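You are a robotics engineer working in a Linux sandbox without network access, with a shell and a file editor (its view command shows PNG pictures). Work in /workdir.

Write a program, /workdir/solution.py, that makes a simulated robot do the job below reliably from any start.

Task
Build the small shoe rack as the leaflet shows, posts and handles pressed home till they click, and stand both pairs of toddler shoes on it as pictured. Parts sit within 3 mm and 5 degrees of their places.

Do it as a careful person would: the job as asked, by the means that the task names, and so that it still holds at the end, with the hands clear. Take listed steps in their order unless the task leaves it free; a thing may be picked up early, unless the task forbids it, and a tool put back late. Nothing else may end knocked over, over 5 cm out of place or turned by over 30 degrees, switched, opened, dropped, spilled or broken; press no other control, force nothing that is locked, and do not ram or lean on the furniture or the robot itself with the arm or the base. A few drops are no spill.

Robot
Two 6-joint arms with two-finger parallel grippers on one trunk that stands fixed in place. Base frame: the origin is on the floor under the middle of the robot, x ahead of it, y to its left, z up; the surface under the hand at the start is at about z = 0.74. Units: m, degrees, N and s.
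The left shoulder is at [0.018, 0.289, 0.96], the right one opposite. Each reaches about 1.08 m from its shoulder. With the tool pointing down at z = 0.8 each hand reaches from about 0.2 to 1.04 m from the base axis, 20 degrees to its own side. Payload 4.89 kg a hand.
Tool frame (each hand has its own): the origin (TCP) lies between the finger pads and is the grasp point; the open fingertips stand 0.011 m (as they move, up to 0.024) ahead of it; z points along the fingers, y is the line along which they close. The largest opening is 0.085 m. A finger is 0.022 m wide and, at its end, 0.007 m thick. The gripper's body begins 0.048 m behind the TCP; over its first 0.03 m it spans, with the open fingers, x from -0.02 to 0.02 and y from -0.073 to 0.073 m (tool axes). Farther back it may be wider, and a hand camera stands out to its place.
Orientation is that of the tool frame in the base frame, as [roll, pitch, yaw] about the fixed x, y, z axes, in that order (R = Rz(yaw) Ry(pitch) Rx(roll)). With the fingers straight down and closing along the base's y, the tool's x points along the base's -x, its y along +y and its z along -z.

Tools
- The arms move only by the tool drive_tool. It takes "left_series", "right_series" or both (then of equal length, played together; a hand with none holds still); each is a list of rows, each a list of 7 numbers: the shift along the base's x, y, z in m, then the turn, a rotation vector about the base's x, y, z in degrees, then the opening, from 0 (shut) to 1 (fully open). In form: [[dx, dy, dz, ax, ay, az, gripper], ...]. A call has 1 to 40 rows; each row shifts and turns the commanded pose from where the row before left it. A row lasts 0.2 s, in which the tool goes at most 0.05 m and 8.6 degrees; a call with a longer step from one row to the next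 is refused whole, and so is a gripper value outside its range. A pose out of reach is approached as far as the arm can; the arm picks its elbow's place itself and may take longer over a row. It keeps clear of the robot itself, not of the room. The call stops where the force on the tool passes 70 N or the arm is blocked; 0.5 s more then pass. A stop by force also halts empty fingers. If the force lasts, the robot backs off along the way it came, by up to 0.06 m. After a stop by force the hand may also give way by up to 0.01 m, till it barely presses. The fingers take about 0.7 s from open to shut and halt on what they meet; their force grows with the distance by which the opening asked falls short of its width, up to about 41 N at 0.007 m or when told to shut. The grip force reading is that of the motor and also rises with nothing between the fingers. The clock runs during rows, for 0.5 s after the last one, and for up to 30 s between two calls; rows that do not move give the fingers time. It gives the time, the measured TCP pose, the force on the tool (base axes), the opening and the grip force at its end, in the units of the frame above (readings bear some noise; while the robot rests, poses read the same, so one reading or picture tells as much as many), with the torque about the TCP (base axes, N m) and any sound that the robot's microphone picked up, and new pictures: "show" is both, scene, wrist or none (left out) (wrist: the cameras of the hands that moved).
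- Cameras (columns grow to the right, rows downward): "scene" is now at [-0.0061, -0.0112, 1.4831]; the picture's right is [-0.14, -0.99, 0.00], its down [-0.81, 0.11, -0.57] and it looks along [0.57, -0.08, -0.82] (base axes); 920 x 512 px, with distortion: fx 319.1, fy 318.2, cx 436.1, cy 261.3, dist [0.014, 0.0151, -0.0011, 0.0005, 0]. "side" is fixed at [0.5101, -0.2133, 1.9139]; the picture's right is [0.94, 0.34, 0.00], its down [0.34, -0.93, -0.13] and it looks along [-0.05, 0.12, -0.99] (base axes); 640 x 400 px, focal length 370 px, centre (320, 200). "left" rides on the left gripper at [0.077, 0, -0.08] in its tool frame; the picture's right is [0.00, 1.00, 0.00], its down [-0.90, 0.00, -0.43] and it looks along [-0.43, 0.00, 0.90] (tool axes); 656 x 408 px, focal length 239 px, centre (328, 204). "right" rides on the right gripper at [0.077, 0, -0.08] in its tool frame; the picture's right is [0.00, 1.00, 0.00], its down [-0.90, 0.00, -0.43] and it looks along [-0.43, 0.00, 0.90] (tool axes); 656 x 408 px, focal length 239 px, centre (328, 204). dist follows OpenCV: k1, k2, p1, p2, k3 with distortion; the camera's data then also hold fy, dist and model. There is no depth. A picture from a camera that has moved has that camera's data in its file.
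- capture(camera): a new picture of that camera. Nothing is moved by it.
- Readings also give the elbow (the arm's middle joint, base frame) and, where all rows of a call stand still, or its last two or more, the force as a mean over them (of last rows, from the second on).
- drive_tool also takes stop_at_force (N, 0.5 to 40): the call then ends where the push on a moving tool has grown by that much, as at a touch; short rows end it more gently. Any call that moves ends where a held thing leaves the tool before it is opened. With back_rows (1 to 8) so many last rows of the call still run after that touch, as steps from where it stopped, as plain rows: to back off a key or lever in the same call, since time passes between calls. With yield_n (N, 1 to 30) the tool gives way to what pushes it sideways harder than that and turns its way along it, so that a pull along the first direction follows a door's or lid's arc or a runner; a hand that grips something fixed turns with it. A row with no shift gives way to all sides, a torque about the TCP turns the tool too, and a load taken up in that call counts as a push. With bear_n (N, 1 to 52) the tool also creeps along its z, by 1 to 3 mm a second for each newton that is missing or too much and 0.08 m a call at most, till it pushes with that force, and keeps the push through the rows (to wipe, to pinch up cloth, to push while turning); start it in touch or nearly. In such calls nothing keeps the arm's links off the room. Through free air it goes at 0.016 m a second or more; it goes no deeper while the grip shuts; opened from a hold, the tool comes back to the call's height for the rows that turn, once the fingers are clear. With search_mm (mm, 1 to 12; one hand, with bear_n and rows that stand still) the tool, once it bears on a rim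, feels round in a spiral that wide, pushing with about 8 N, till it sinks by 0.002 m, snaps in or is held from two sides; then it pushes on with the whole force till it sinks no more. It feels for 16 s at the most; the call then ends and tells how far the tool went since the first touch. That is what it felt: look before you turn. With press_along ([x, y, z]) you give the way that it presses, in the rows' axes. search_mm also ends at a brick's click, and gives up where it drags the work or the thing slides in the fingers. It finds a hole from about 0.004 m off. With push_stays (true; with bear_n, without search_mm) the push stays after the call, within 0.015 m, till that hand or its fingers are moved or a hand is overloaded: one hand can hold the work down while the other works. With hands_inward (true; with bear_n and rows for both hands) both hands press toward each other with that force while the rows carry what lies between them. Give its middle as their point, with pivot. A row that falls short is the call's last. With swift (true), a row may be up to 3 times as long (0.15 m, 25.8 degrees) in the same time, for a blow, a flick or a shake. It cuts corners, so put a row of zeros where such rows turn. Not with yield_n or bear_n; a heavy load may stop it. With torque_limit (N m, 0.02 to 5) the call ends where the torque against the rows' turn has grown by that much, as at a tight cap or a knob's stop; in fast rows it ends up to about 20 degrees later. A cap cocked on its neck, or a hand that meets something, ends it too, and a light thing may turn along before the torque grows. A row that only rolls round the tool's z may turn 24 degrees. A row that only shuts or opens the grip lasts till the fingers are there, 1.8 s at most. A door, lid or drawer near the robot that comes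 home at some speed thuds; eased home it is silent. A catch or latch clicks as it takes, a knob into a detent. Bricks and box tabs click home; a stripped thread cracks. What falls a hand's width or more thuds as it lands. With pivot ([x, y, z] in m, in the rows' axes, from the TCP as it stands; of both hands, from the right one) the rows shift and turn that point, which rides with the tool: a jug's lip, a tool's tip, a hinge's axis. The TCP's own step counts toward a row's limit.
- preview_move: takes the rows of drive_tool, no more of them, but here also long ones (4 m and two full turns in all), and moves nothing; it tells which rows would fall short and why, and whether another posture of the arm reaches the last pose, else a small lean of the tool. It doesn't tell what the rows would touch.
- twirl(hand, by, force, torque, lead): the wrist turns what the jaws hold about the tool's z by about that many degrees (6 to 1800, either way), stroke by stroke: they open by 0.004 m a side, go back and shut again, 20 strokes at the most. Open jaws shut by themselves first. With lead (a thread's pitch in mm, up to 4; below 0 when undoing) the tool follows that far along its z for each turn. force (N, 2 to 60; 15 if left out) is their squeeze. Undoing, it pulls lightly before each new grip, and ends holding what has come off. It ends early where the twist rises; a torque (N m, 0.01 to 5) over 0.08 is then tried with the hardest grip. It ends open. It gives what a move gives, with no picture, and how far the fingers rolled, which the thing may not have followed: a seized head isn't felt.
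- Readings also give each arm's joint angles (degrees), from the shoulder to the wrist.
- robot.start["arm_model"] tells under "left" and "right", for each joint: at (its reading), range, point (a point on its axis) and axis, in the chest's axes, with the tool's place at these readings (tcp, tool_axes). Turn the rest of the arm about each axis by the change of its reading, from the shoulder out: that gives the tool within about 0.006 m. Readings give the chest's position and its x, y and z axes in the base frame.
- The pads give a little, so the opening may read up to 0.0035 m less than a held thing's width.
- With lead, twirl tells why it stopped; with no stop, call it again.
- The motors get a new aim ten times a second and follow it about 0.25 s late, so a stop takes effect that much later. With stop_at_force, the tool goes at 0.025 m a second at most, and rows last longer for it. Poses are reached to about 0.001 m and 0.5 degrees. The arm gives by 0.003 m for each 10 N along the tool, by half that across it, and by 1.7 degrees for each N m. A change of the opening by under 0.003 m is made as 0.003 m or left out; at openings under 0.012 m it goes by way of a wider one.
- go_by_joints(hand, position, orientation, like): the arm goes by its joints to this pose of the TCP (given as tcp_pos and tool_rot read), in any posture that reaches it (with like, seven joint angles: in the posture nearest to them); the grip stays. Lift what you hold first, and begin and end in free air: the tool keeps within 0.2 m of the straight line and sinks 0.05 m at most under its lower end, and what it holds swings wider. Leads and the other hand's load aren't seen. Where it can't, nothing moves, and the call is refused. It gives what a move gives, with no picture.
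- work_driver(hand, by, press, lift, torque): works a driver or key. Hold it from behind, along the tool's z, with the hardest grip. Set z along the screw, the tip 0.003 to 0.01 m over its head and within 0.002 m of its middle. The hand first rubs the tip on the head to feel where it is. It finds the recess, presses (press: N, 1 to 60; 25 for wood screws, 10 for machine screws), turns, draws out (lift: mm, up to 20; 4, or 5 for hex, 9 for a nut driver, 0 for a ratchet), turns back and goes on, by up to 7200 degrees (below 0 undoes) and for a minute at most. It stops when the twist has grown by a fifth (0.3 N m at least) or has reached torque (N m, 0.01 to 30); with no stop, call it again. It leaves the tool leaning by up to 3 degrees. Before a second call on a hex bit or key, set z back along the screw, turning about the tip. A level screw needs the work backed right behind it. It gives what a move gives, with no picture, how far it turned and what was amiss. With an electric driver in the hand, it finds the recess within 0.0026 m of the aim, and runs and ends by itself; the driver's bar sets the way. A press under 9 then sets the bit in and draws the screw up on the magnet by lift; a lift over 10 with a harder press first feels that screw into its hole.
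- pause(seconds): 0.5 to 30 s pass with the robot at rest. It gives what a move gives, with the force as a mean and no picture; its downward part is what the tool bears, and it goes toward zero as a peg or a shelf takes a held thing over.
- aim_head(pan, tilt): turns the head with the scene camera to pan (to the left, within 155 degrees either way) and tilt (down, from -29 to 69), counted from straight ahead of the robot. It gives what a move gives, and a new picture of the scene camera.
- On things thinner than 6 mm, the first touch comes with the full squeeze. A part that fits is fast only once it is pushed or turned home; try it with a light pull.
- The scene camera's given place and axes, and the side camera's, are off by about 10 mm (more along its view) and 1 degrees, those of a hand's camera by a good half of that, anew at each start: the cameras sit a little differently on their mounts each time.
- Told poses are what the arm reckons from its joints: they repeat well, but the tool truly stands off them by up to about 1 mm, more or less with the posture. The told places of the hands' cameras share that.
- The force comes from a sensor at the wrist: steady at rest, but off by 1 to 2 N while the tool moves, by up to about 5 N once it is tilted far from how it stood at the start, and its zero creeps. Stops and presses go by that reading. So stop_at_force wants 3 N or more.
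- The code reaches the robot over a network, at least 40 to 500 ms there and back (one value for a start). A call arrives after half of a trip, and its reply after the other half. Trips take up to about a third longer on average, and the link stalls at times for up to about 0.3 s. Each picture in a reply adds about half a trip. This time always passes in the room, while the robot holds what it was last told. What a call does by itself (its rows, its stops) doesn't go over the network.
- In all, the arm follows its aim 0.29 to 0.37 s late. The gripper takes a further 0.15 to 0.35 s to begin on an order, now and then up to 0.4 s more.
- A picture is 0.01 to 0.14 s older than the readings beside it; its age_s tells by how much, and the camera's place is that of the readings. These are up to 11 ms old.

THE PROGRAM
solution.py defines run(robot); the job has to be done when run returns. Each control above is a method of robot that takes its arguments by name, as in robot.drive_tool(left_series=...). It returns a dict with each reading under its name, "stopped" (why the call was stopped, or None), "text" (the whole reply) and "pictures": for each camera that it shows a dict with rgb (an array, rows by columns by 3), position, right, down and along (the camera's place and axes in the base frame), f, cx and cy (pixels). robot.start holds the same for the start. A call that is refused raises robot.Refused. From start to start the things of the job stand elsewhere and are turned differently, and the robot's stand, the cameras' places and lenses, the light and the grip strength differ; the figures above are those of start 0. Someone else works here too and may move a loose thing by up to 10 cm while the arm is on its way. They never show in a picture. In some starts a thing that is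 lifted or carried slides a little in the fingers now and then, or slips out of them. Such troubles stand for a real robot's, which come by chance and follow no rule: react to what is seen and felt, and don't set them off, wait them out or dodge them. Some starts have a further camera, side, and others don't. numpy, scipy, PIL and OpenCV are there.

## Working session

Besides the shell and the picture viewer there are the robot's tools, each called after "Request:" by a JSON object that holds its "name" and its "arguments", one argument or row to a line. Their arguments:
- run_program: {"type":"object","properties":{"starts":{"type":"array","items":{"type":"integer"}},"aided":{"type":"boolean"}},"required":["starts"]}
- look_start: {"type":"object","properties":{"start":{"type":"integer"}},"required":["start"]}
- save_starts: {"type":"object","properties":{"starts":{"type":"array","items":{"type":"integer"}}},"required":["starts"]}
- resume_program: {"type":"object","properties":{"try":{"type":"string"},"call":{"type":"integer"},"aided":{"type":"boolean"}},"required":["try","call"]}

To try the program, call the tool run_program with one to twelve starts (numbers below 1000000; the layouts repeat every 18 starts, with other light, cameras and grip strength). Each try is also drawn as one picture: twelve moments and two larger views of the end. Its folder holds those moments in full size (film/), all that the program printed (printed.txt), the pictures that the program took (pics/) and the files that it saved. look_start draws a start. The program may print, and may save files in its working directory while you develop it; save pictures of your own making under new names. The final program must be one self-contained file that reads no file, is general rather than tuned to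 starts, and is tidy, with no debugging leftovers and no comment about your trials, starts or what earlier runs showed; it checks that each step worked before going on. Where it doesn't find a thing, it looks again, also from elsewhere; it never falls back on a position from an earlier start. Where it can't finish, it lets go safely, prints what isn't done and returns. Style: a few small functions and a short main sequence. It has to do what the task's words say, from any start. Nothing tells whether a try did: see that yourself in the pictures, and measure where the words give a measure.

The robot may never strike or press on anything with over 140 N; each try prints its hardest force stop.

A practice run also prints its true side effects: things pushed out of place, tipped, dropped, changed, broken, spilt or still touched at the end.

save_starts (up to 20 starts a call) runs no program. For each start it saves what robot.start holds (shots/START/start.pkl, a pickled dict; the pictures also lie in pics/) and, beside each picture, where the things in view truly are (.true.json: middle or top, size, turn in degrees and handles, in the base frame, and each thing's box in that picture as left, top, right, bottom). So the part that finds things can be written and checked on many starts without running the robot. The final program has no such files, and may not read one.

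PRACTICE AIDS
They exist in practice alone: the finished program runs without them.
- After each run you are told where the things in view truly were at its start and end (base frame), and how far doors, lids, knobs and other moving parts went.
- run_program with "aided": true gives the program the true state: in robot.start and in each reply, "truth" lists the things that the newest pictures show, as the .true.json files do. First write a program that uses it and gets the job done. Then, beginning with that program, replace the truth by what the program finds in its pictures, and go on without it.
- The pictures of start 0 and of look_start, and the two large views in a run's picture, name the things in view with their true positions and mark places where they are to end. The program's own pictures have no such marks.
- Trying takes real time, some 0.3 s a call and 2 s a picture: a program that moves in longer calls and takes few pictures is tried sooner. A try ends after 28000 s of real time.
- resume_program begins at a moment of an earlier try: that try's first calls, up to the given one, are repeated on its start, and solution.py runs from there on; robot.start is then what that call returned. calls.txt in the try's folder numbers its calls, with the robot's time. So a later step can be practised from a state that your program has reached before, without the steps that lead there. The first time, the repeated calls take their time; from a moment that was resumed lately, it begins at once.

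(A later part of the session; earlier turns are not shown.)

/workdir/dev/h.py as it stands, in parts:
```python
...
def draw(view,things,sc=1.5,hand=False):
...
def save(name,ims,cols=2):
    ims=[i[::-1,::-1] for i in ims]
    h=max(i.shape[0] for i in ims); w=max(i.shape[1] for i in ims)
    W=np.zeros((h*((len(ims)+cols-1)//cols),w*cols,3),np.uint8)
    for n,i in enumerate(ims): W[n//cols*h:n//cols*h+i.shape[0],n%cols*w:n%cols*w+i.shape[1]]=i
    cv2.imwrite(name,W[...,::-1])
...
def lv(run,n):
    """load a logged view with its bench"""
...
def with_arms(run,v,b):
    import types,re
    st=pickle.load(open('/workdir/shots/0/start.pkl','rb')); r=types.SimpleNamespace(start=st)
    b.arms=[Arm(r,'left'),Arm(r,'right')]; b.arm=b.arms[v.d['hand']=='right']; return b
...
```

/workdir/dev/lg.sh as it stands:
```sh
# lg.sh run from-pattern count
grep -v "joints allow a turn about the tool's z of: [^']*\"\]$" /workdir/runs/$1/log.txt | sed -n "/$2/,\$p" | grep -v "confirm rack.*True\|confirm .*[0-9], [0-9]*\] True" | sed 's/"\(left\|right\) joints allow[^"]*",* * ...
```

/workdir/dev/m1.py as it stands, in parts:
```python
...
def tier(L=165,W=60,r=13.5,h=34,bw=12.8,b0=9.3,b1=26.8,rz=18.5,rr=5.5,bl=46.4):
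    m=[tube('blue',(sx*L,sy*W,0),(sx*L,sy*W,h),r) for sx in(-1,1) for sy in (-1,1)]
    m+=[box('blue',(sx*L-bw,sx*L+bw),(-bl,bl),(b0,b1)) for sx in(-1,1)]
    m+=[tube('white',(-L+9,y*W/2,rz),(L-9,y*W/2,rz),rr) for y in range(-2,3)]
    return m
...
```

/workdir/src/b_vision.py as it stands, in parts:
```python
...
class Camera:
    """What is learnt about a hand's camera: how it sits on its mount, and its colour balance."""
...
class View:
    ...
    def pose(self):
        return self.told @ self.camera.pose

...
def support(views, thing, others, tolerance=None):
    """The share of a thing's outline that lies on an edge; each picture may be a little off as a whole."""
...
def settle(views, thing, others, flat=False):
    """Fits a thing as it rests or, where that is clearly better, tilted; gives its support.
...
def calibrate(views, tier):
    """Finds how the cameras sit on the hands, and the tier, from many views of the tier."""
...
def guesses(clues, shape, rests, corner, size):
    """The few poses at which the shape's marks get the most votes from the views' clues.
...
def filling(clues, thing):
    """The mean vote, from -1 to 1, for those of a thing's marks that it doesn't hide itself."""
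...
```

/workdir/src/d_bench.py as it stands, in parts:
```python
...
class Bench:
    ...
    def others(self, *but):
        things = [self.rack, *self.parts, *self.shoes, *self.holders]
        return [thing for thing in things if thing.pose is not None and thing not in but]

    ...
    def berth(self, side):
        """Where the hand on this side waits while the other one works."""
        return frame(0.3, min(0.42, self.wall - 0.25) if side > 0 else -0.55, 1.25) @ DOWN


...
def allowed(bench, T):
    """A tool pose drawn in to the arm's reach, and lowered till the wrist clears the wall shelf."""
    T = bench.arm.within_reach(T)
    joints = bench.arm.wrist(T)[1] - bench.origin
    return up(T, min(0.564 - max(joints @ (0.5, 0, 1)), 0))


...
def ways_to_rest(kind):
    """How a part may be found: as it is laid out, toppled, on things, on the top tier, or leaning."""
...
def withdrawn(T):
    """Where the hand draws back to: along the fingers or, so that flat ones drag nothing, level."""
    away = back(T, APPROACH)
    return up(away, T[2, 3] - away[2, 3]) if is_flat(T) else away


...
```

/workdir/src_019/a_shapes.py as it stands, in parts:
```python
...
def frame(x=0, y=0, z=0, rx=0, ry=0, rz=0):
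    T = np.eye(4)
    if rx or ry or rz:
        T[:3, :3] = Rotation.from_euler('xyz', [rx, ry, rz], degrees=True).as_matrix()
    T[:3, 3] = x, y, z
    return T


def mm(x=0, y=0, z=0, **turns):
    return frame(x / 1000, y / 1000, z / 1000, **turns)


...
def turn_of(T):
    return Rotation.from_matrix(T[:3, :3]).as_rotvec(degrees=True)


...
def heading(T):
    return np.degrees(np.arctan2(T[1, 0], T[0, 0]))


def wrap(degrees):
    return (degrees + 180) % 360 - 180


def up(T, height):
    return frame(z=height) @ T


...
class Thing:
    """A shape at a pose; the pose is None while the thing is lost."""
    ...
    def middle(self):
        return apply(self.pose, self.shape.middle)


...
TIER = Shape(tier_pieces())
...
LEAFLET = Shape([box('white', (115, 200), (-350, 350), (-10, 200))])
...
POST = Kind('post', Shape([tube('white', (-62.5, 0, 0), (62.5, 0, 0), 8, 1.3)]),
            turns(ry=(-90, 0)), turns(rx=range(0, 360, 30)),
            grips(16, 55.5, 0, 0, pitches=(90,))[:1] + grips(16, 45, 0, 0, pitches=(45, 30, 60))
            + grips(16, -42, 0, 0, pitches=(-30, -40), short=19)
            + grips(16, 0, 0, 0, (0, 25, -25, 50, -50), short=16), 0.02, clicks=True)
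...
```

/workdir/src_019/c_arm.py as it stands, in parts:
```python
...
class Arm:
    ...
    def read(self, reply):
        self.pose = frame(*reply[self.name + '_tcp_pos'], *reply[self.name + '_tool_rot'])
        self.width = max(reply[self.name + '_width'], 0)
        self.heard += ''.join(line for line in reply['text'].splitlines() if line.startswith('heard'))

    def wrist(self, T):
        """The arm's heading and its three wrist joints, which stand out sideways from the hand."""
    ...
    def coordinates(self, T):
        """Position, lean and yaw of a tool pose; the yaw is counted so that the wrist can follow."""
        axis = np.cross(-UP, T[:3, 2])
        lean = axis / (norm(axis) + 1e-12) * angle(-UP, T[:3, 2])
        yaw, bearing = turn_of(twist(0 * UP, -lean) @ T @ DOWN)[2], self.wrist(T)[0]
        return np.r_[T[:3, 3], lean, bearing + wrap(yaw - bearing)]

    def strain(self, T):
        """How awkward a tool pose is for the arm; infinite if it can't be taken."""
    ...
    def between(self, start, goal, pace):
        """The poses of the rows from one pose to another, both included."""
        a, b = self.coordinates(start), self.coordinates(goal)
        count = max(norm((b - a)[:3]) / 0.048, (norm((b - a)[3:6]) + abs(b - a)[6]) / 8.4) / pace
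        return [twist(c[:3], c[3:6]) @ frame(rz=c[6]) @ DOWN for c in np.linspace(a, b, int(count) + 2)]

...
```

```bash
cd /workdir; cat > /tmp/a.py <<'E'
exec(open('/workdir/dev/h.py').read())
v,b=lv('020_start72',56); with_arms('',v,b); arm=b.arm
T=up(v.hand.pose,-.045); T=up(allowed(b,withdrawn(T)),.05); print(b.origin,b.wall,arm.coordinates(T))
top=allowed(b,up(T,1.1-T[2,3])); P=arm.between(T,top,1)[1:]+[top]+arm.between(top,b.berth(1),1)[1:]
def elbow(arm,T):
    w=arm.wrist(T)[1][2]-arm.shoulder; d=norm(w); a=np.arccos(np.clip((.425**2+d*d-.392**2)/(2*.425*d),-1,1)); el=np.arctan2(w[2],np.hypot(*w[:2]))+a
    return arm.shoulder+.425*np.r_[np.cos(el)*w[:2]/np.hypot(*w[:2]),np.sin(el)]
for i,T in enumerate(P): print(i+1,arm.coordinates(T).round(2),round(arm.wrist(T)[0]),arm.wrist(T)[1].round(2).tolist(),elbow(arm,T).round(2),round(arm.strain(T),1))
E
python3 /tmp/a.py; grep -n "elbow" runs/020_start72/log.txt | head -3
```

```text
[ 0.64 -0.06  0.75] 0.5672012645468333 [  0.52  -0.2    0.92 -30.87 -51.8    0.   -30.45]
1 [  0.52  -0.2    0.97 -30.87 -51.8    0.   -30.45] -48 [[0.34, -0.09, 1.09], [0.31, -0.05, 1.0], [0.41, 0.04, 1.0]] [0.24 0.23 1.3 ] 3.2
2 [  0.52  -0.2    1.01 -30.87 -51.8    0.   -30.45] -48 [[0.34, -0.09, 1.13], [0.31, -0.05, 1.04], [0.41, 0.04, 1.04]] [0.22 0.25 1.32] 3.2
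3 [  0.52  -0.2    1.06 -30.87 -51.8    0.   -30.45] -48 [[0.34, -0.09, 1.18], [0.31, -0.05, 1.09], [0.41, 0.04, 1.09]] [0.2  0.27 1.33] 3.2
4 [  0.52  -0.2    1.1  -30.87 -51.8    0.   -30.45] -48 [[0.34, -0.09, 1.22], [0.31, -0.05, 1.13], [0.41, 0.04, 1.13]] [0.18 0.28 1.34] 3.2
5 [  0.52  -0.2    1.1  -30.87 -51.8    0.   -30.45] -48 [[0.34, -0.09, 1.22], [0.31, -0.05, 1.13], [0.41, 0.04, 1.13]] [0.18 0.28 1.34] 3.2
6 [  0.51  -0.16   1.11 -28.49 -47.82   0.   -28.11] -46 [[0.34, -0.06, 1.25], [0.3, -0.01, 1.17], [0.39, 0.08, 1.17]] [0.15 0.32 1.36] 2.9
7 [  0.49  -0.12   1.12 -26.12 -43.83   0.   -25.76] -44 [[0.33, -0.02, 1.28], [0.28, 0.02, 1.2], [0.38, 0.12, 1.2]] [0.12 0.36 1.38] 2.7
8 [  0.47  -0.08   1.13 -23.75 -39.85   0.   -23.42] -41 [[0.32, 0.01, 1.3], [0.27, 0.06, 1.23], [0.36, 0.16, 1.23]] [0.09 0.4  1.38] 2.4
9 [  0.46  -0.04   1.15 -21.37 -35.86   0.   -21.08] -39 [[0.32, 0.04, 1.33], [0.26, 0.09, 1.26], [0.34, 0.2, 1.26]] [0.05 0.43 1.38] 2.2
10 [  0.44   0.     1.16 -19.   -31.88   0.   -18.74] -35 [[0.31, 0.08, 1.35], [0.25, 0.12, 1.29], [0.33, 0.23, 1.29]] [0.02 0.45 1.38] 2.0
11 [  0.42   0.04   1.17 -16.62 -27.89   0.   -16.4 ] -32 [[0.31, 0.11, 1.37], [0.24, 0.15, 1.32], [0.31, 0.27, 1.32]] [-0.02  0.47  1.37] 1.7
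12 [  0.4    0.08   1.18 -14.25 -23.91   0.   -14.05] -28 [[0.31, 0.14, 1.39], [0.23, 0.18, 1.35], [0.29, 0.3, 1.35]] [-0.05  0.48  1.36] 1.5
13 [  0.39   0.12   1.19 -11.87 -19.92   0.   -11.71] -23 [[0.3, 0.17, 1.41], [0.22, 0.2, 1.38], [0.27, 0.33, 1.38]] [-0.09  0.48  1.35] 1.2
14 [  0.37   0.16   1.2   -9.5  -15.94   0.    -9.37] -18 [[0.3, 0.2, 1.43], [0.21, 0.23, 1.4], [0.26, 0.36, 1.4]] [-0.11  0.48  1.34] 1.0
15 [  0.35   0.2    1.22  -7.12 -11.95   0.    -7.03] -13 [[0.3, 0.23, 1.45], [0.21, 0.25, 1.43], [0.24, 0.38, 1.43]] [-0.14  0.46  1.33] 0.7
16 [ 0.33  0.24  1.23 -4.75 -7.97  0.   -4.68] -6 [[0.3, 0.26, 1.47], [0.2, 0.27, 1.45], [0.22, 0.4, 1.45]] [-0.15  0.44  1.33] 0.5
17 [ 0.32  0.28  1.24 -2.37 -3.98  0.   -2.34] 0 [[0.3, 0.29, 1.48], [0.2, 0.29, 1.47], [0.2, 0.42, 1.47]] [-0.16  0.42  1.32] 0.2
18 [ 0.3   0.32  1.25 -0.   -0.    0.   -0.  ] 8 [[0.3, 0.32, 1.49], [0.2, 0.3, 1.49], [0.18, 0.44, 1.49]] [-0.17  0.39  1.32] 0.0
```

View /workdir/start0/pics/000_side.png

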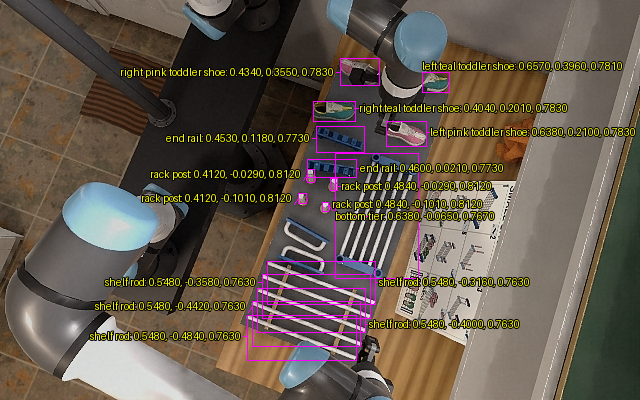

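```bash
cd /workdir; cat > solution.py <<'E'
def run(robot):
    print(robot.start['text'])
    for pan, tilt in ((100, 15), (75, 20), (125, 15)):
        r = robot.aim_head(pan=pan, tilt=tilt)
    print(r['text'])
E
```

```text
(no output)
```

Request:
{"name": "resume_program", "arguments": {
  "try": "020_start72",
  "call": 174,
  "aided": true
}}

```text
start 72: the program ran to its end; ended at 478 s after 3 calls; force stops 0; side effects: none; picture: runs/021_start72/film.png
truly, at the start (base frame, m): bottom tier middle [0.638, -0.065, 0.767], turned -90.0 degrees; end rail middle [0.46, 0.021, 0.773], turned 100.0 degrees; end rail middle [0.453, 0.118, 0.773], turned -90.0 degrees; shelf rod middle [0.548, -0.316, 0.763], turned 0.0 degrees; shelf rod middle [0.548, -0.358, 0.763], turned 0.0 degrees; shelf rod middle [0.548, -0.4, 0.763], turned 0.0 degrees; shelf rod middle [0.548, -0.442, 0.763], turned 0.0 degrees; shelf rod middle [0.548, -0.484, 0.763], turned 0.0 degrees; left pink toddler shoe middle [0.638, 0.21, 0.783], turned 4.0 degrees; right pink toddler shoe middle [0.434, 0.355, 0.783], turned 170.0 degrees; left teal toddler shoe middle [0.657, 0.396, 0.781], turned 30.0 degrees; right teal toddler shoe middle [0.404, 0.201, 0.783], turned 21.0 degrees; rack post middle [0.412, -0.029, 0.812], turned -90.0 degrees; rack post middle [0.484, -0.029, 0.812], turned -90.0 degrees; rack post middle [0.412, -0.101, 0.812], turned -90.0 degrees; rack post middle [0.484, -0.101, 0.812], turned -90.0 degrees
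truly, at the end (base frame, m): bottom tier middle [0.638, -0.065, 0.767], turned -90.0 degrees; end rail middle [0.46, 0.021, 0.773], turned 100.0 degrees; end rail middle [0.453, 0.118, 0.773], turned -90.0 degrees; shelf rod middle [0.548, -0.316, 0.763], turned 0.0 degrees; shelf rod middle [0.548, -0.358, 0.763], turned 0.0 degrees; shelf rod middle [0.548, -0.4, 0.763], turned 0.0 degrees; shelf rod middle [0.548, -0.442, 0.763], turned 0.0 degrees; shelf rod middle [0.548, -0.484, 0.763], turned 0.0 degrees; left pink toddler shoe middle [0.638, 0.21, 0.783], turned 4.0 degrees; right pink toddler shoe middle [0.434, 0.355, 0.783], turned 169.0 degrees; left teal toddler shoe middle [0.657, 0.397, 0.781], turned 31.0 degrees; right teal toddler shoe middle [0.404, 0.201, 0.783], turned 21.0 degrees; rack post middle [0.578, 0.1, 0.824], turned -89.0 degrees; rack post middle [0.698, 0.1, 0.824], turned -88.0 degrees; rack post middle [0.698, -0.23, 0.824], turned -86.0 degrees; rack post middle [0.578, -0.23, 0.824], turned -132.0 degrees
time_s: 471.6
left_tcp_pos: [0.392, 0.1099, 1.1873]
left_tool_rot: [-171.9, 23.4, 169.4]
left_ft_force: [1.9, -0.2, 0.2]
left_moment: [0.07, 0.23, -0.01]
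left_width: 0.0853
left_finger_force: 0.1
left_joint angles: [24.5, -21.1, 0.0, 109.8, 113.2, 87.6, 12.7]
left_elbow: [-0.0819, 0.477, 1.3559]
right_tcp_pos: [0.3006, -0.5494, 1.2498]
right_tool_rot: [179.7, 0.2, -180.0]
right_ft_force: [-0.6, 0.4, -0.6]
right_moment: [-0.08, -0.09, 0.0]
right_width: 0.0853
right_finger_force: 0.0
right_joint angles: [-58.1, -30.8, 0.0, 95.5, 64.7, 89.7, -58.0]
right_elbow: [-0.049, -0.232, 1.325]
left joints allow a turn about the tool's z of: [180.0, -160.0]
the left forearm leant on something, up to 32 N
chest position: [0.0003, -0.0003, 0.96]
chest axes: [[1.0, 0.0, -0.0003], [0.0, 1.0, 0.0002], [0.0003, -0.0002, 1.0]]
head pan, tilt: [-4.2, 54.3]
stops so far: 1
stopped in row 15 (left hand): the arm was blocked; the commanded pose is now the measured one
time_s: 477.6
left_tcp_pos: [0.3918, 0.11, 1.1876]
left_tool_rot: [-172.0, 23.4, 169.4]
left_ft_force: [2.3, -0.2, 0.1]
left_moment: [0.07, 0.27, -0.03]
left_width: 0.0853
left_finger_force: 0.0
left_joint angles: [24.5, -21.1, 0.0, 109.7, 113.2, 87.6, 12.8]
left_elbow: [-0.082, 0.477, 1.3568]
right_tcp_pos: [0.3003, -0.5494, 1.2498]
right_tool_rot: [179.7, 0.2, -180.0]
right_ft_force: [-0.3, 0.3, -0.6]
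right_moment: [-0.06, -0.05, 0.0]
right_width: 0.0853
right_finger_force: 0.0
right_joint angles: [-58.0, -30.8, 0.0, 95.6, 64.7, 89.7, -58.0]
right_elbow: [-0.049, -0.232, 1.325]
the left forearm leant on something, up to 6 N
chest position: [0.0002, -0.0003, 0.96]
chest axes: [[1.0, 0.0, -0.0001], [0.0, 1.0, 0.0002], [0.0001, -0.0002, 1.0]]
head pan, tilt: [124.9, 15.1]
stops so far: 1
```

```bash
cd /workdir; ls runs/021_start72/pics; python3 - <<'E'
import cv2,glob,numpy as np
f=sorted(glob.glob('/workdir/runs/021_start72/pics/*scene.png'))[-3:]
cv2.imwrite('/workdir/v/a.png',np.vstack([np.clip(cv2.imread(x)*1.3,0,255) for x in f]))
E
```

```text
210_scene.json
210_scene.png
211_scene.json
211_scene.png
212_scene.json
212_scene.png[ WARN:0@0.125] global loadsave.cpp:1063 imwrite_ Unsupported depth image for selected encoder is fallbacked to CV_8U.
```

View /workdir/v/a.png

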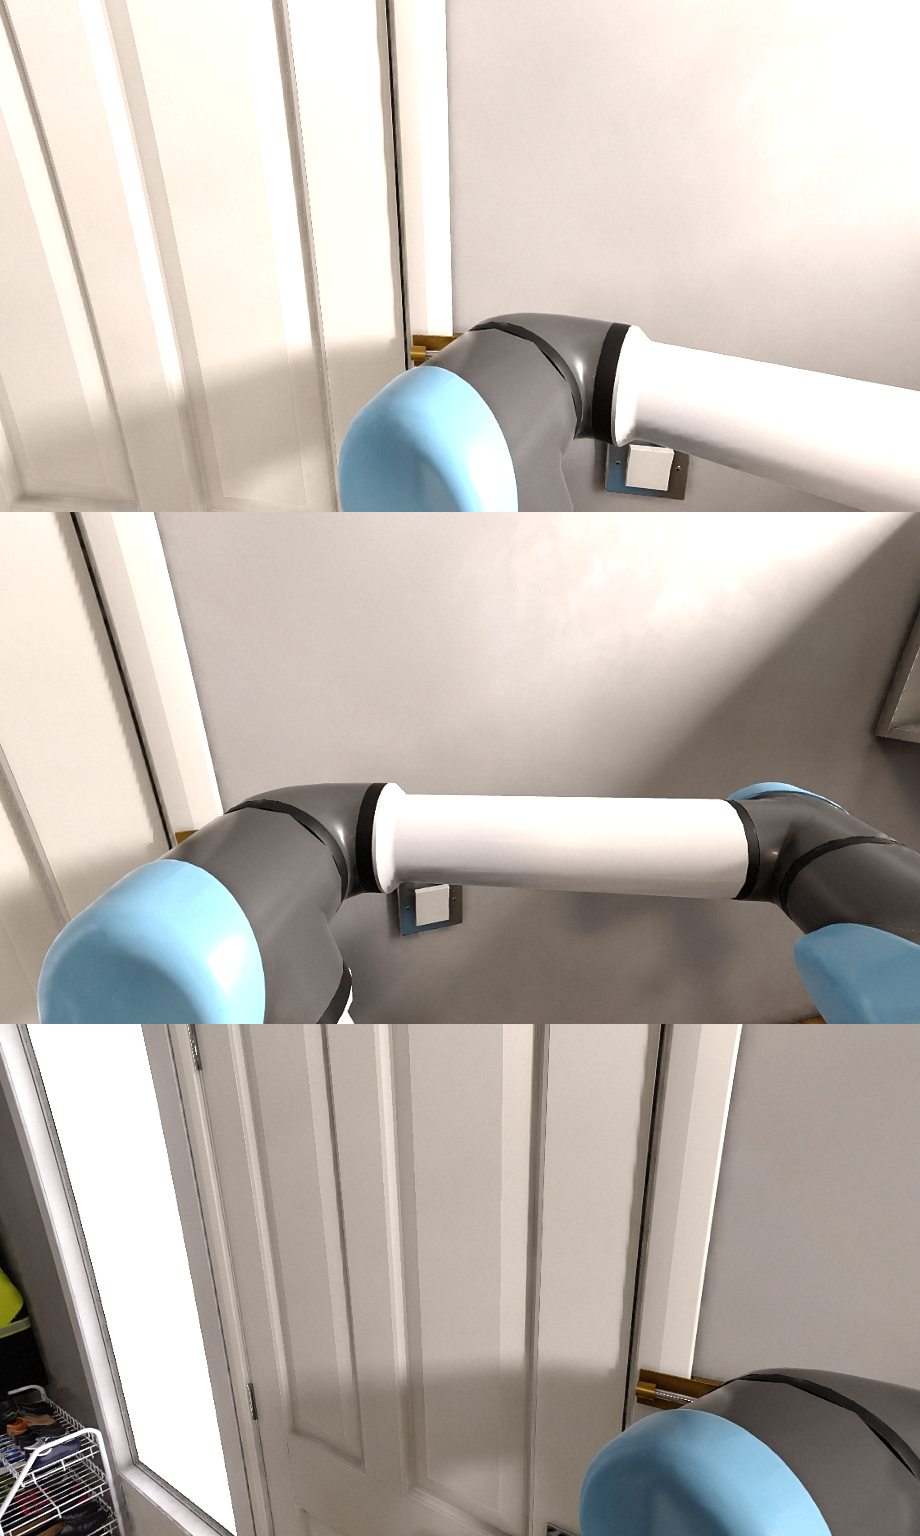

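```bash
cd /workdir; sh dev/lg.sh 020_start83 "calibrated" 400 210 | grep -v "search \(rod\|end\|handle\|left\|right\)\|confirm rack" | head -70
```

```text
[20 t53] calibrated [688.3 -14.4 751.4] [([-0.9, -4.6, 0.3, -0.1, -0.2, 0.3]), ([-0.9, 4.3, -5.4, 0.1, -0.6, -0.1])] 1.0 err [0.3 0.6 1.4] -0.8 tilt 0/0
[20 t53] wall 0.628
[33 t80] search post 1 []
[33 t80] search post 5 []
[46 t135] search post 1 []
[46 t135] search post 5 []
[59 t189] search post 1 []
[59 t189] search post 5 []
[59 t189] survey 27 lost ['post', 'post', 'post', 'post']
[59 t189] MISHAP no post is to be seen
[74 t248] search post 1 []
[74 t248] search post 5 [('post', ([-224.4, -35. , 62.5]), -33, 90, 'err [1.9 1.6 1.9] 56.5 tilt 0/0')]
[74 t248] search post 5 []
[87 t302] search post 1 []
[87 t302] search post 5 []
[100 t354] search post 1 []
[100 t354] search post 5 []
[100 t354] survey 45 lost ['post', 'post', 'post']
[100 t354] MOVE post left 0.3 [-224.4 -35. 62.5] l0y-1 l0y-1 
[103 t392] confirm post [46] True 0.78 err [-1. -0.3 1.9] 51.8 tilt 0/0
[105 t395] confirm post [47] True 0.81 err [-1.3 0.1 1.9] 51.4 tilt 0/0
[108 t403] picked w16.0 [0.9 0.1 1.8]
[109 t408] DROP row 15 [ 63.4 161.9 178.2]
[109 t408] MISHAP dropped on purpose
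[124 t436] search post 1 []
[124 t436] search post 5 [('post', ([ 87. , 104.6, 28.3]), -58, 23, 'err [-2.7 -2.8 8.7] -69.5 tilt 113/113')]
[124 t436] search post 5 []
[137 t486] search post 1 []
[137 t486] search post 5 []
[150 t535] search post 1 []
[150 t535] search post 5 []
[150 t535] survey 65 lost ['post', 'post', 'post']
[150 t535] MOVE post left 2.3 [ 87. 104.6 28.3] l23y-59 l0y0 ('via', ([-171.2, 53. , 8. ]))
[153 t573] confirm post [66] True 0.85 err [-1.1 2.1 8.7] -70.0 tilt 113/113
[155 t577] confirm post [67] True 0.86 err [-1.5 1.2 8.7] -70.1 tilt 113/113
[157 t583] picked w15.7 [ 0.6 -1.4 -0.1]
[159 t589] lower 3 gap 35.7 [3.6, 2.9, -1.6]
[163 t595] confirm post [68] False 0.11 err [ -3.9 -38.4 1.4] 89.0 tilt 90/90
[163 t595] MISHAP the post is not where it was let go
[178 t624] search post 1 []
[178 t624] search post 5 [('post', ([-166.5, 91.4, 8. ]), -179, 0, 'err [ 0.8 -0. 1.4] 89.7 tilt 90/90')]
[178 t624] search post 5 []
[191 t672] search post 1 []
[191 t672] search post 5 []
[204 t718] search post 1 []
[204 t718] search post 5 []
[204 t718] survey 86 lost ['post', 'post', 'post']
[204 t718] MOVE post right 1.0 [-166.5 91.4 8. ] l20y1 PUSH ('via', ([-136.5, 91.7, 8. ]))
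[206 t754] confirm post [87] True 0.92 err [ 0.9 -0.5 1.4] 89.5 tilt 90/90
[207 t757] MISHAP the right arm fell short
[222 t785] search post 1 []
[222 t785] search post 5 [('post', ([-166.2, 91.3, 8. ]), -179, 0, 'err [ 1.1 -0.1 1.4] 89.6 tilt 90/90')]
[222 t785] search post 5 []
[235 t839] search post 1 []
[235 t839] search post 5 []
[248 t889] search post 1 []
[248 t889] search post 5 []
[248 t889] survey 105 lost ['post', 'post', 'post']
[248 t889] MOVE post left 1.0 [-166.2 91.3 8. ] l20y1 PUSH ('via', ([-136.2, 91.6, 8. ]))
[250 t924] confirm post [106] True 0.91 err [-0.7 -0.7 1.4] 89.2 tilt 90/90
[251 t927] MISHAP the left arm fell short
[266 t956] search post 1 []
[266 t956] search post 5 [('post', ([-165.6, 91.4, 8. ]), -179, 0, 'err [1.7 0. 1.4] 89.8 tilt 90/90')]
[266 t956] search post 5 []
[279 t1011] search post 1 []
[279 t1011] search post 5 []
[292 t1056] search post 1 []
[292 t1056] search post 5 []
[292 t1056] survey 124 lost ['post', 'post', 'post']
[292 t1056] MOVE post right 1.0 [-165.6 91.4 8. ] l20y1 PUSH ('via', ([-135.6, 91.8, 8. ]))
```

View /workdir/runs/020_start83/film.png

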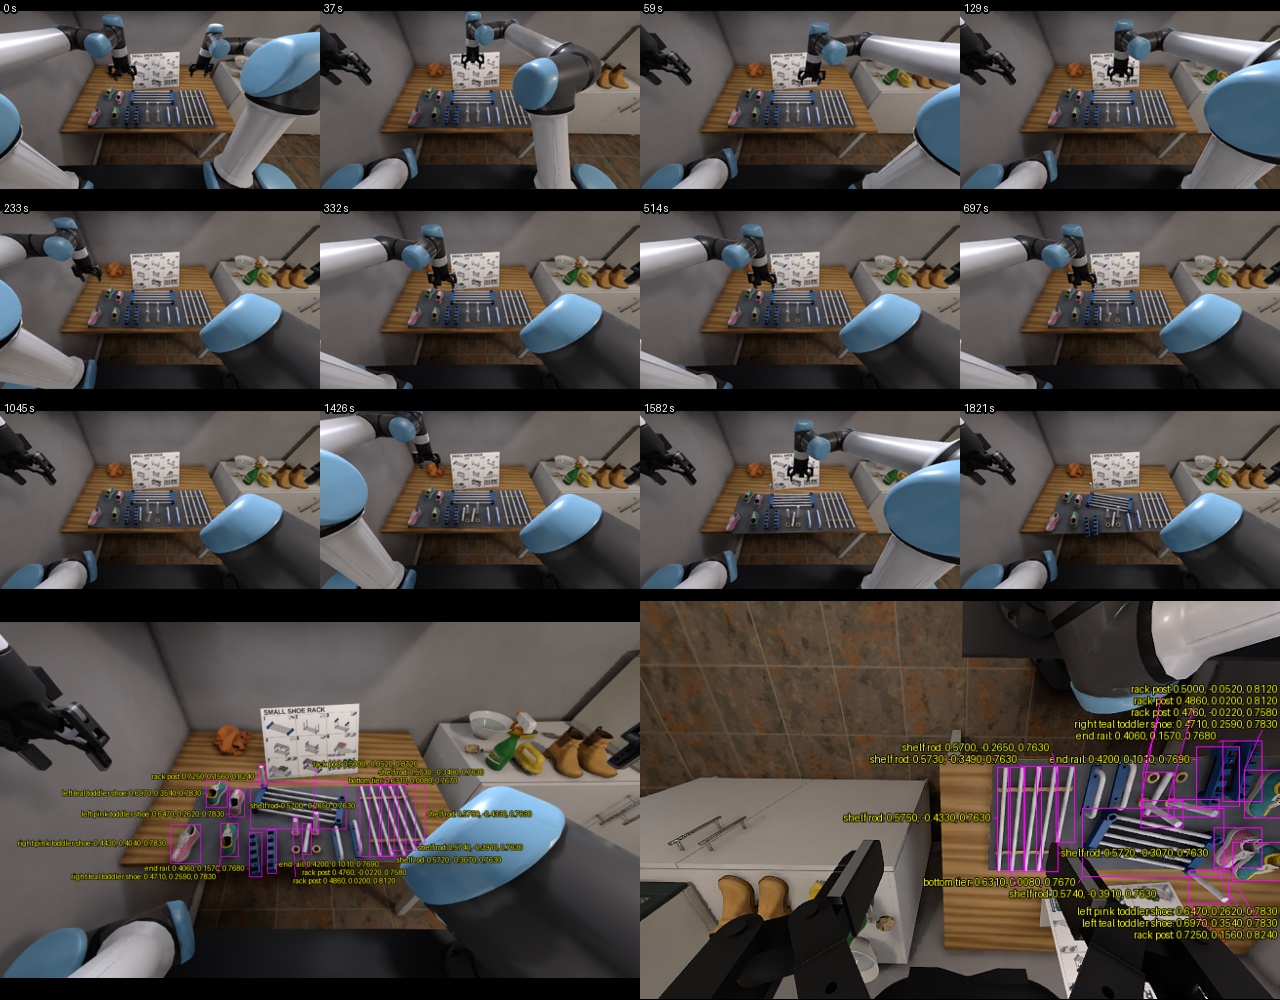

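```bash
cd /workdir; cat > /tmp/a.py <<'E'
exec(open('/workdir/dev/h.py').read())
vs=[lv('020_start83',n)[0] for n in range(10,16)]; _,b=lv('020_start83',16)
tr=[x['centre'] for x in vs[0].truth if 'post' in x['name']]; print(tr,[v.d['hand'] for v in vs],vs[0].camera.grey,vs[-1].camera.grey)
posts=[Thing(POST.shape,frame(*c[:2],b.origin[2]+.0625)@frame(ry=-90),POST) for c in tr]
clues={v:v.clues(b.others()+[Thing(LEAFLET,frame(*b.origin))]) for v in vs}
for p in posts:
    t=Thing(p.shape,p.pose,POST); s=settle(vs,t,b.others()); print(s,filling(clues,t),(t.pose-p.pose)[:3,3]*1000,[round(support([v],t,b.others()),2) for v in vs])
for g in guesses(clues,POST.shape,ways_to_rest(POST)[0],b.origin-(.34,.6,0),(114,308)): print((g[:3,3]-b.origin)*1000,end=' ')
ims=[]
for v in vs[:2]+vs[3:5]:
    ims+=[draw(v,posts,1.4),cv2.resize(np.dstack([np.clip(127+127*clues[v]['white'][...,0],0,255)]*3).astype(np.uint8),None,fx=1.4,fy=1.4)]
save('/workdir/v/a.png',ims,2)
E
python3 /tmp/a.py
```

```text
[[0.462, 0.021, 0.812], [0.534, 0.021, 0.812], [0.462, -0.051, 0.812], [0.534, -0.051, 0.812]] ['right', 'right', 'right', 'left', 'left', 'left'] [57.11 57.5  62.53] [76.1  72.05 72.62]
0.464 0.7731787758644181 [-0.25  0.44 -0.  ] [np.float64(0.69), np.float64(0.0), np.float64(0.38), np.float64(0.7), np.float64(0.0), np.float64(0.11)]
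0.4418604651162791 0.6902307029371703 [ 3.67  0.82 -0.  ] [np.float64(0.85), np.float64(0.85), np.float64(0.42), np.float64(0.07), np.float64(0.15), np.float64(0.04)]
0.6693548387096774 0.7422560048825813 [ 1.84  1.44 -0.  ] [np.float64(0.81), np.float64(0.0), np.float64(0.82), np.float64(0.12), np.float64(0.0), np.float64(0.57)]
0.4325581395348837 0.49840515168468696 [-2.83  0.38 -0.  ] [np.float64(0.19), np.float64(0.18), np.float64(0.26), np.float64(0.76), np.float64(0.84), np.float64(0.1)]
[-224.    36.    62.5] [-152.   -36.    62.5] [-152.    36.    62.5] [-224.   -32.    62.5] 
```

View /workdir/v/a.png

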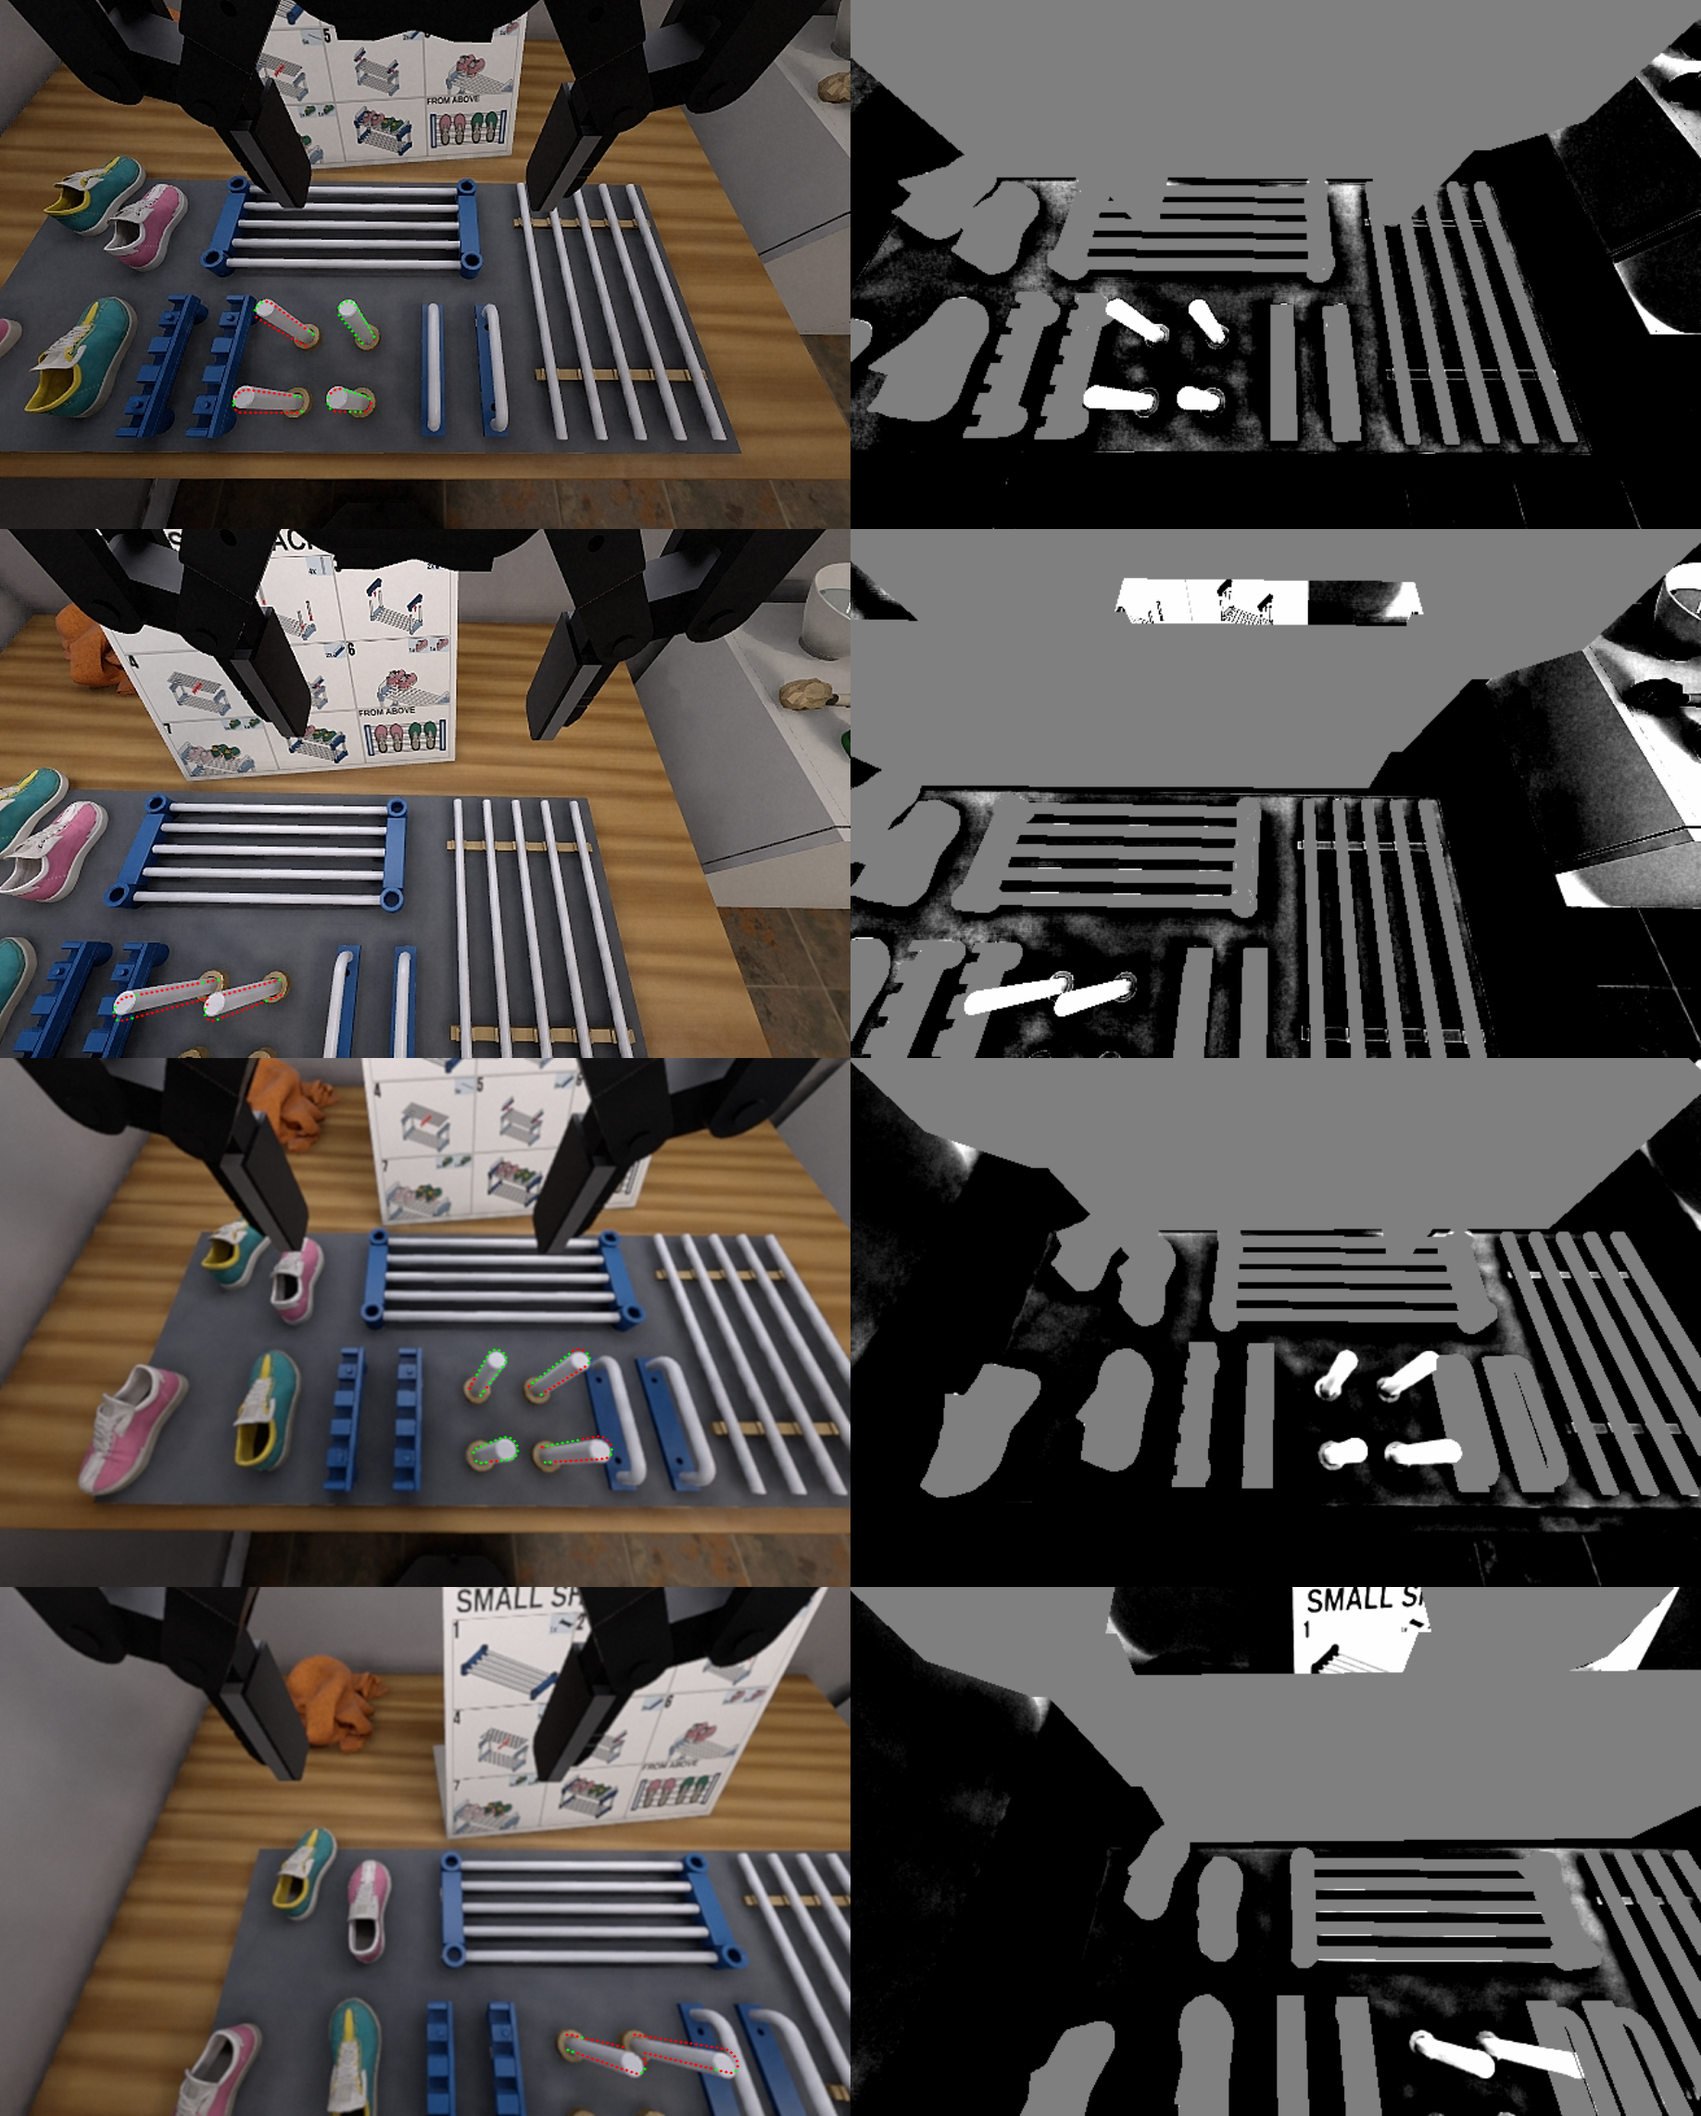

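```bash
cd /workdir; cat > dev/cal_test.py <<'E'
exec(open('/workdir/dev/h.py').read())
K=int(sys.argv[1]); runs=sorted(glob.glob('/workdir/runs/020_*'))+sorted(glob.glob('/workdir/runs/013_*'))+['/workdir/runs/015_start41','/workdir/runs/015_start39']
for run in runs[K::2]:
    run=os.path.basename(run); out=[]
    vs=[lv(run,n)[0] for n in range(1,16)]; b0=lv(run,2)[1]; b=lv(run,16)[1]
    truth={(x['name'],*x['centre']):x for v in vs[9:] for x in v.truth}.values()
    for N in (9,15):
        cams={h:Camera() for h in('left','right')}
        for v in vs: v.camera=cams[v.d['hand']]
        t=Thing(TIER,b0.rack.pose); calibrate(vs[:N],t); S=[];E=[]
        rods=[x['centre'] for x in truth if 'rod' in x['name']]; tier=[x['centre'] for x in truth if 'tier' in x['name']]
        yaw=wrap(np.degrees(np.arctan2(*(np.mean(rods,0)-tier[0])[1::-1])-np.arctan2(-335,-90))) if rods else np.nan
        posts=[Thing(POST.shape,t.pose@mm(x,y,62.5,ry=-90),POST) for x in(-226,-154) for y in(-36,36)]
        for p in posts:
            S.append(settle([vs[0]]+vs[9:],p,[t]+[q for q in posts if q is not p]))
            if rods: E.append(min(norm((p.middle()-x['centre'])[:2]) for x in truth)*1000)
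        out.append(f"yawerr {heading(t.pose)-yaw:5.2f} sup {np.round(S,2)} err {np.mean(E) if E else 0:.1f} minsup {min(support([v],t,[]) for v in vs[:N]):.2f} roll {[round(turn_of(c.pose)[2],2).item() for c in cams.values()]}")
    print(run,' || '.join(out),flush=True)
E
export OMP_NUM_THREADS=1; timeout 560 python3 dev/cal_test.py 0 > /tmp/c0.txt 2>&1 & timeout 560 python3 dev/cal_test.py 1 > /tmp/c1.txt 2>&1; wait; sort /tmp/c0.txt /tmp/c1.txt
```

```text
013_start20 yawerr -0.19 sup [0.9  0.85 0.9  0.91] err 0.6 minsup 0.98 roll [0.26, 0.07] || yawerr  0.00 sup [0.92 0.87 0.89 0.91] err 0.4 minsup 0.98 roll [0.11, -0.12]
013_start21 yawerr  0.11 sup [0.87 0.86 0.94 0.92] err 0.5 minsup 0.98 roll [0.18, -0.08] || yawerr  0.06 sup [0.87 0.85 0.94 0.92] err 0.5 minsup 0.97 roll [0.25, -0.04]
013_start22 yawerr -0.20 sup [0.82 0.86 0.89 0.93] err 1.0 minsup 0.97 roll [-0.33, -0.19] || yawerr -0.05 sup [0.83 0.91 0.88 0.92] err 0.9 minsup 0.97 roll [-0.47, -0.28]
013_start23 yawerr -0.02 sup [0.9  0.85 0.92 0.89] err 0.8 minsup 0.97 roll [0.35, -0.34] || yawerr  0.01 sup [0.89 0.85 0.92 0.89] err 0.7 minsup 0.97 roll [0.34, -0.38]
013_start24 yawerr -0.17 sup [0.89 0.77 0.92 0.89] err 0.9 minsup 0.97 roll [-0.09, 0.35] || yawerr -0.01 sup [0.86 0.8  0.92 0.9 ] err 0.9 minsup 0.97 roll [-0.22, 0.2]
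013_start25 yawerr -0.17 sup [0.91 0.9  0.89 0.91] err 0.9 minsup 0.98 roll [-0.14, -0.16] || yawerr -0.06 sup [0.91 0.89 0.88 0.91] err 0.9 minsup 0.97 roll [-0.24, -0.28]
013_start26 yawerr -0.31 sup [0.85 0.82 0.87 0.84] err 0.6 minsup 0.97 roll [0.28, -0.35] || yawerr -0.02 sup [0.85 0.86 0.91 0.89] err 0.7 minsup 0.97 roll [0.02, -0.54]
013_start27 yawerr -0.40 sup [0.86 0.6  0.81 0.62] err 1.4 minsup 0.97 roll [0.02, -0.02] || yawerr  0.08 sup [0.89 0.91 0.93 0.92] err 0.8 minsup 0.97 roll [-0.41, -0.38]
013_start28 yawerr -0.11 sup [0.88 0.85 0.93 0.91] err 0.4 minsup 0.97 roll [0.53, 0.35] || yawerr  0.05 sup [0.88 0.85 0.92 0.91] err 0.4 minsup 0.97 roll [0.4, 0.19]
013_start29 yawerr -0.12 sup [0.89 0.86 0.93 0.89] err 0.5 minsup 0.98 roll [1.29, 0.42] || yawerr  0.05 sup [0.89 0.88 0.94 0.9 ] err 0.4 minsup 0.98 roll [1.14, 0.26]
013_start30 yawerr -0.35 sup [0.92 0.81 0.93 0.88] err 0.4 minsup 0.97 roll [0.31, -0.06] || yawerr -0.16 sup [0.91 0.85 0.94 0.88] err 0.2 minsup 0.97 roll [0.2, -0.23]
013_start31 yawerr -0.10 sup [0.92 0.85 0.93 0.9 ] err 0.6 minsup 0.97 roll [0.14, -0.4] || yawerr  0.11 sup [0.92 0.85 0.93 0.89] err 0.3 minsup 0.97 roll [-0.03, -0.58]
015_start39 yawerr   nan sup [0.88 0.81 0.93 0.92] err 0.0 minsup 0.98 roll [0.27, 0.09] || yawerr   nan sup [0.91 0.86 0.92 0.92] err 0.0 minsup 0.98 roll [0.08, -0.07]
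015_start41 yawerr   nan sup [0.59 0.61 0.79 0.64] err 0.0 minsup 0.97 roll [0.8, 0.55] || yawerr   nan sup [0.93 0.83 0.93 0.89] err 0.0 minsup 0.97 roll [0.31, 0.05]
020_start72 yawerr -0.32 sup [0.9  0.83 0.94 0.91] err 0.7 minsup 0.98 roll [0.66, 0.22] || yawerr -0.03 sup [0.91 0.87 0.95 0.92] err 0.2 minsup 0.98 roll [0.39, 0.02]
020_start73 yawerr  4.72 sup [0.09 0.11 0.14 0.04] err 42.9 minsup 0.98 roll [0.51, 0.25] || yawerr  5.11 sup [0.13 0.14 0.11 0.07] err 43.6 minsup 0.98 roll [0.14, -0.07]
020_start74 yawerr -0.24 sup [0.89 0.83 0.92 0.9 ] err 1.0 minsup 0.98 roll [0.6, 0.23] || yawerr -0.02 sup [0.9  0.87 0.93 0.92] err 0.6 minsup 0.98 roll [0.43, -0.0]
020_start75 yawerr -0.70 sup [0.9  0.83 0.9  0.84] err 1.9 minsup 0.18 roll [0.89, 0.2] || yawerr -0.15 sup [0.91 0.89 0.9  0.91] err 0.4 minsup 0.98 roll [0.43, 0.12]
020_start76 yawerr -0.14 sup [0.85 0.9  0.87 0.89] err 0.1 minsup 0.97 roll [-0.76, -0.05] || yawerr -0.09 sup [0.86 0.89 0.87 0.89] err 0.2 minsup 0.97 roll [-0.77, -0.12]
020_start77 yawerr  0.07 sup [0.92 0.87 0.91 0.91] err 0.3 minsup 0.98 roll [-0.24, 0.54] || yawerr  0.08 sup [0.93 0.88 0.91 0.91] err 0.3 minsup 0.97 roll [-0.22, 0.52]
020_start78 yawerr  0.11 sup [0.89 0.89 0.92 0.91] err 0.7 minsup 0.97 roll [-0.07, -0.71] || yawerr  0.02 sup [0.89 0.87 0.92 0.92] err 0.8 minsup 0.97 roll [0.01, -0.64]
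020_start79 yawerr -0.30 sup [0.89 0.86 0.87 0.9 ] err 1.1 minsup 0.98 roll [0.11, -0.28] || yawerr -0.08 sup [0.89 0.9  0.88 0.9 ] err 1.3 minsup 0.97 roll [-0.1, -0.44]
020_start80 yawerr  0.34 sup [0.88 0.86 0.9  0.88] err 0.4 minsup 0.98 roll [-0.7, -0.29] || yawerr  0.09 sup [0.88 0.87 0.91 0.89] err 0.2 minsup 0.97 roll [-0.52, -0.11]
020_start81 yawerr  0.44 sup [0.86 0.88 0.94 0.9 ] err 1.0 minsup 0.98 roll [-0.19, -0.16] || yawerr  0.15 sup [0.92 0.9  0.94 0.92] err 0.7 minsup 0.97 roll [0.01, 0.03]
020_start82 yawerr -0.01 sup [0.9  0.89 0.93 0.92] err 0.8 minsup 0.97 roll [0.46, -0.08] || yawerr -0.00 sup [0.9  0.88 0.92 0.91] err 0.8 minsup 0.97 roll [0.44, -0.11]
020_start83 yawerr -0.78 sup [0.49 0.53 0.52 0.52] err 3.5 minsup 0.97 roll [0.3, -0.13] || yawerr -0.03 sup [0.92 0.86 0.93 0.9 ] err 0.5 minsup 0.97 roll [-0.38, -0.78]
```

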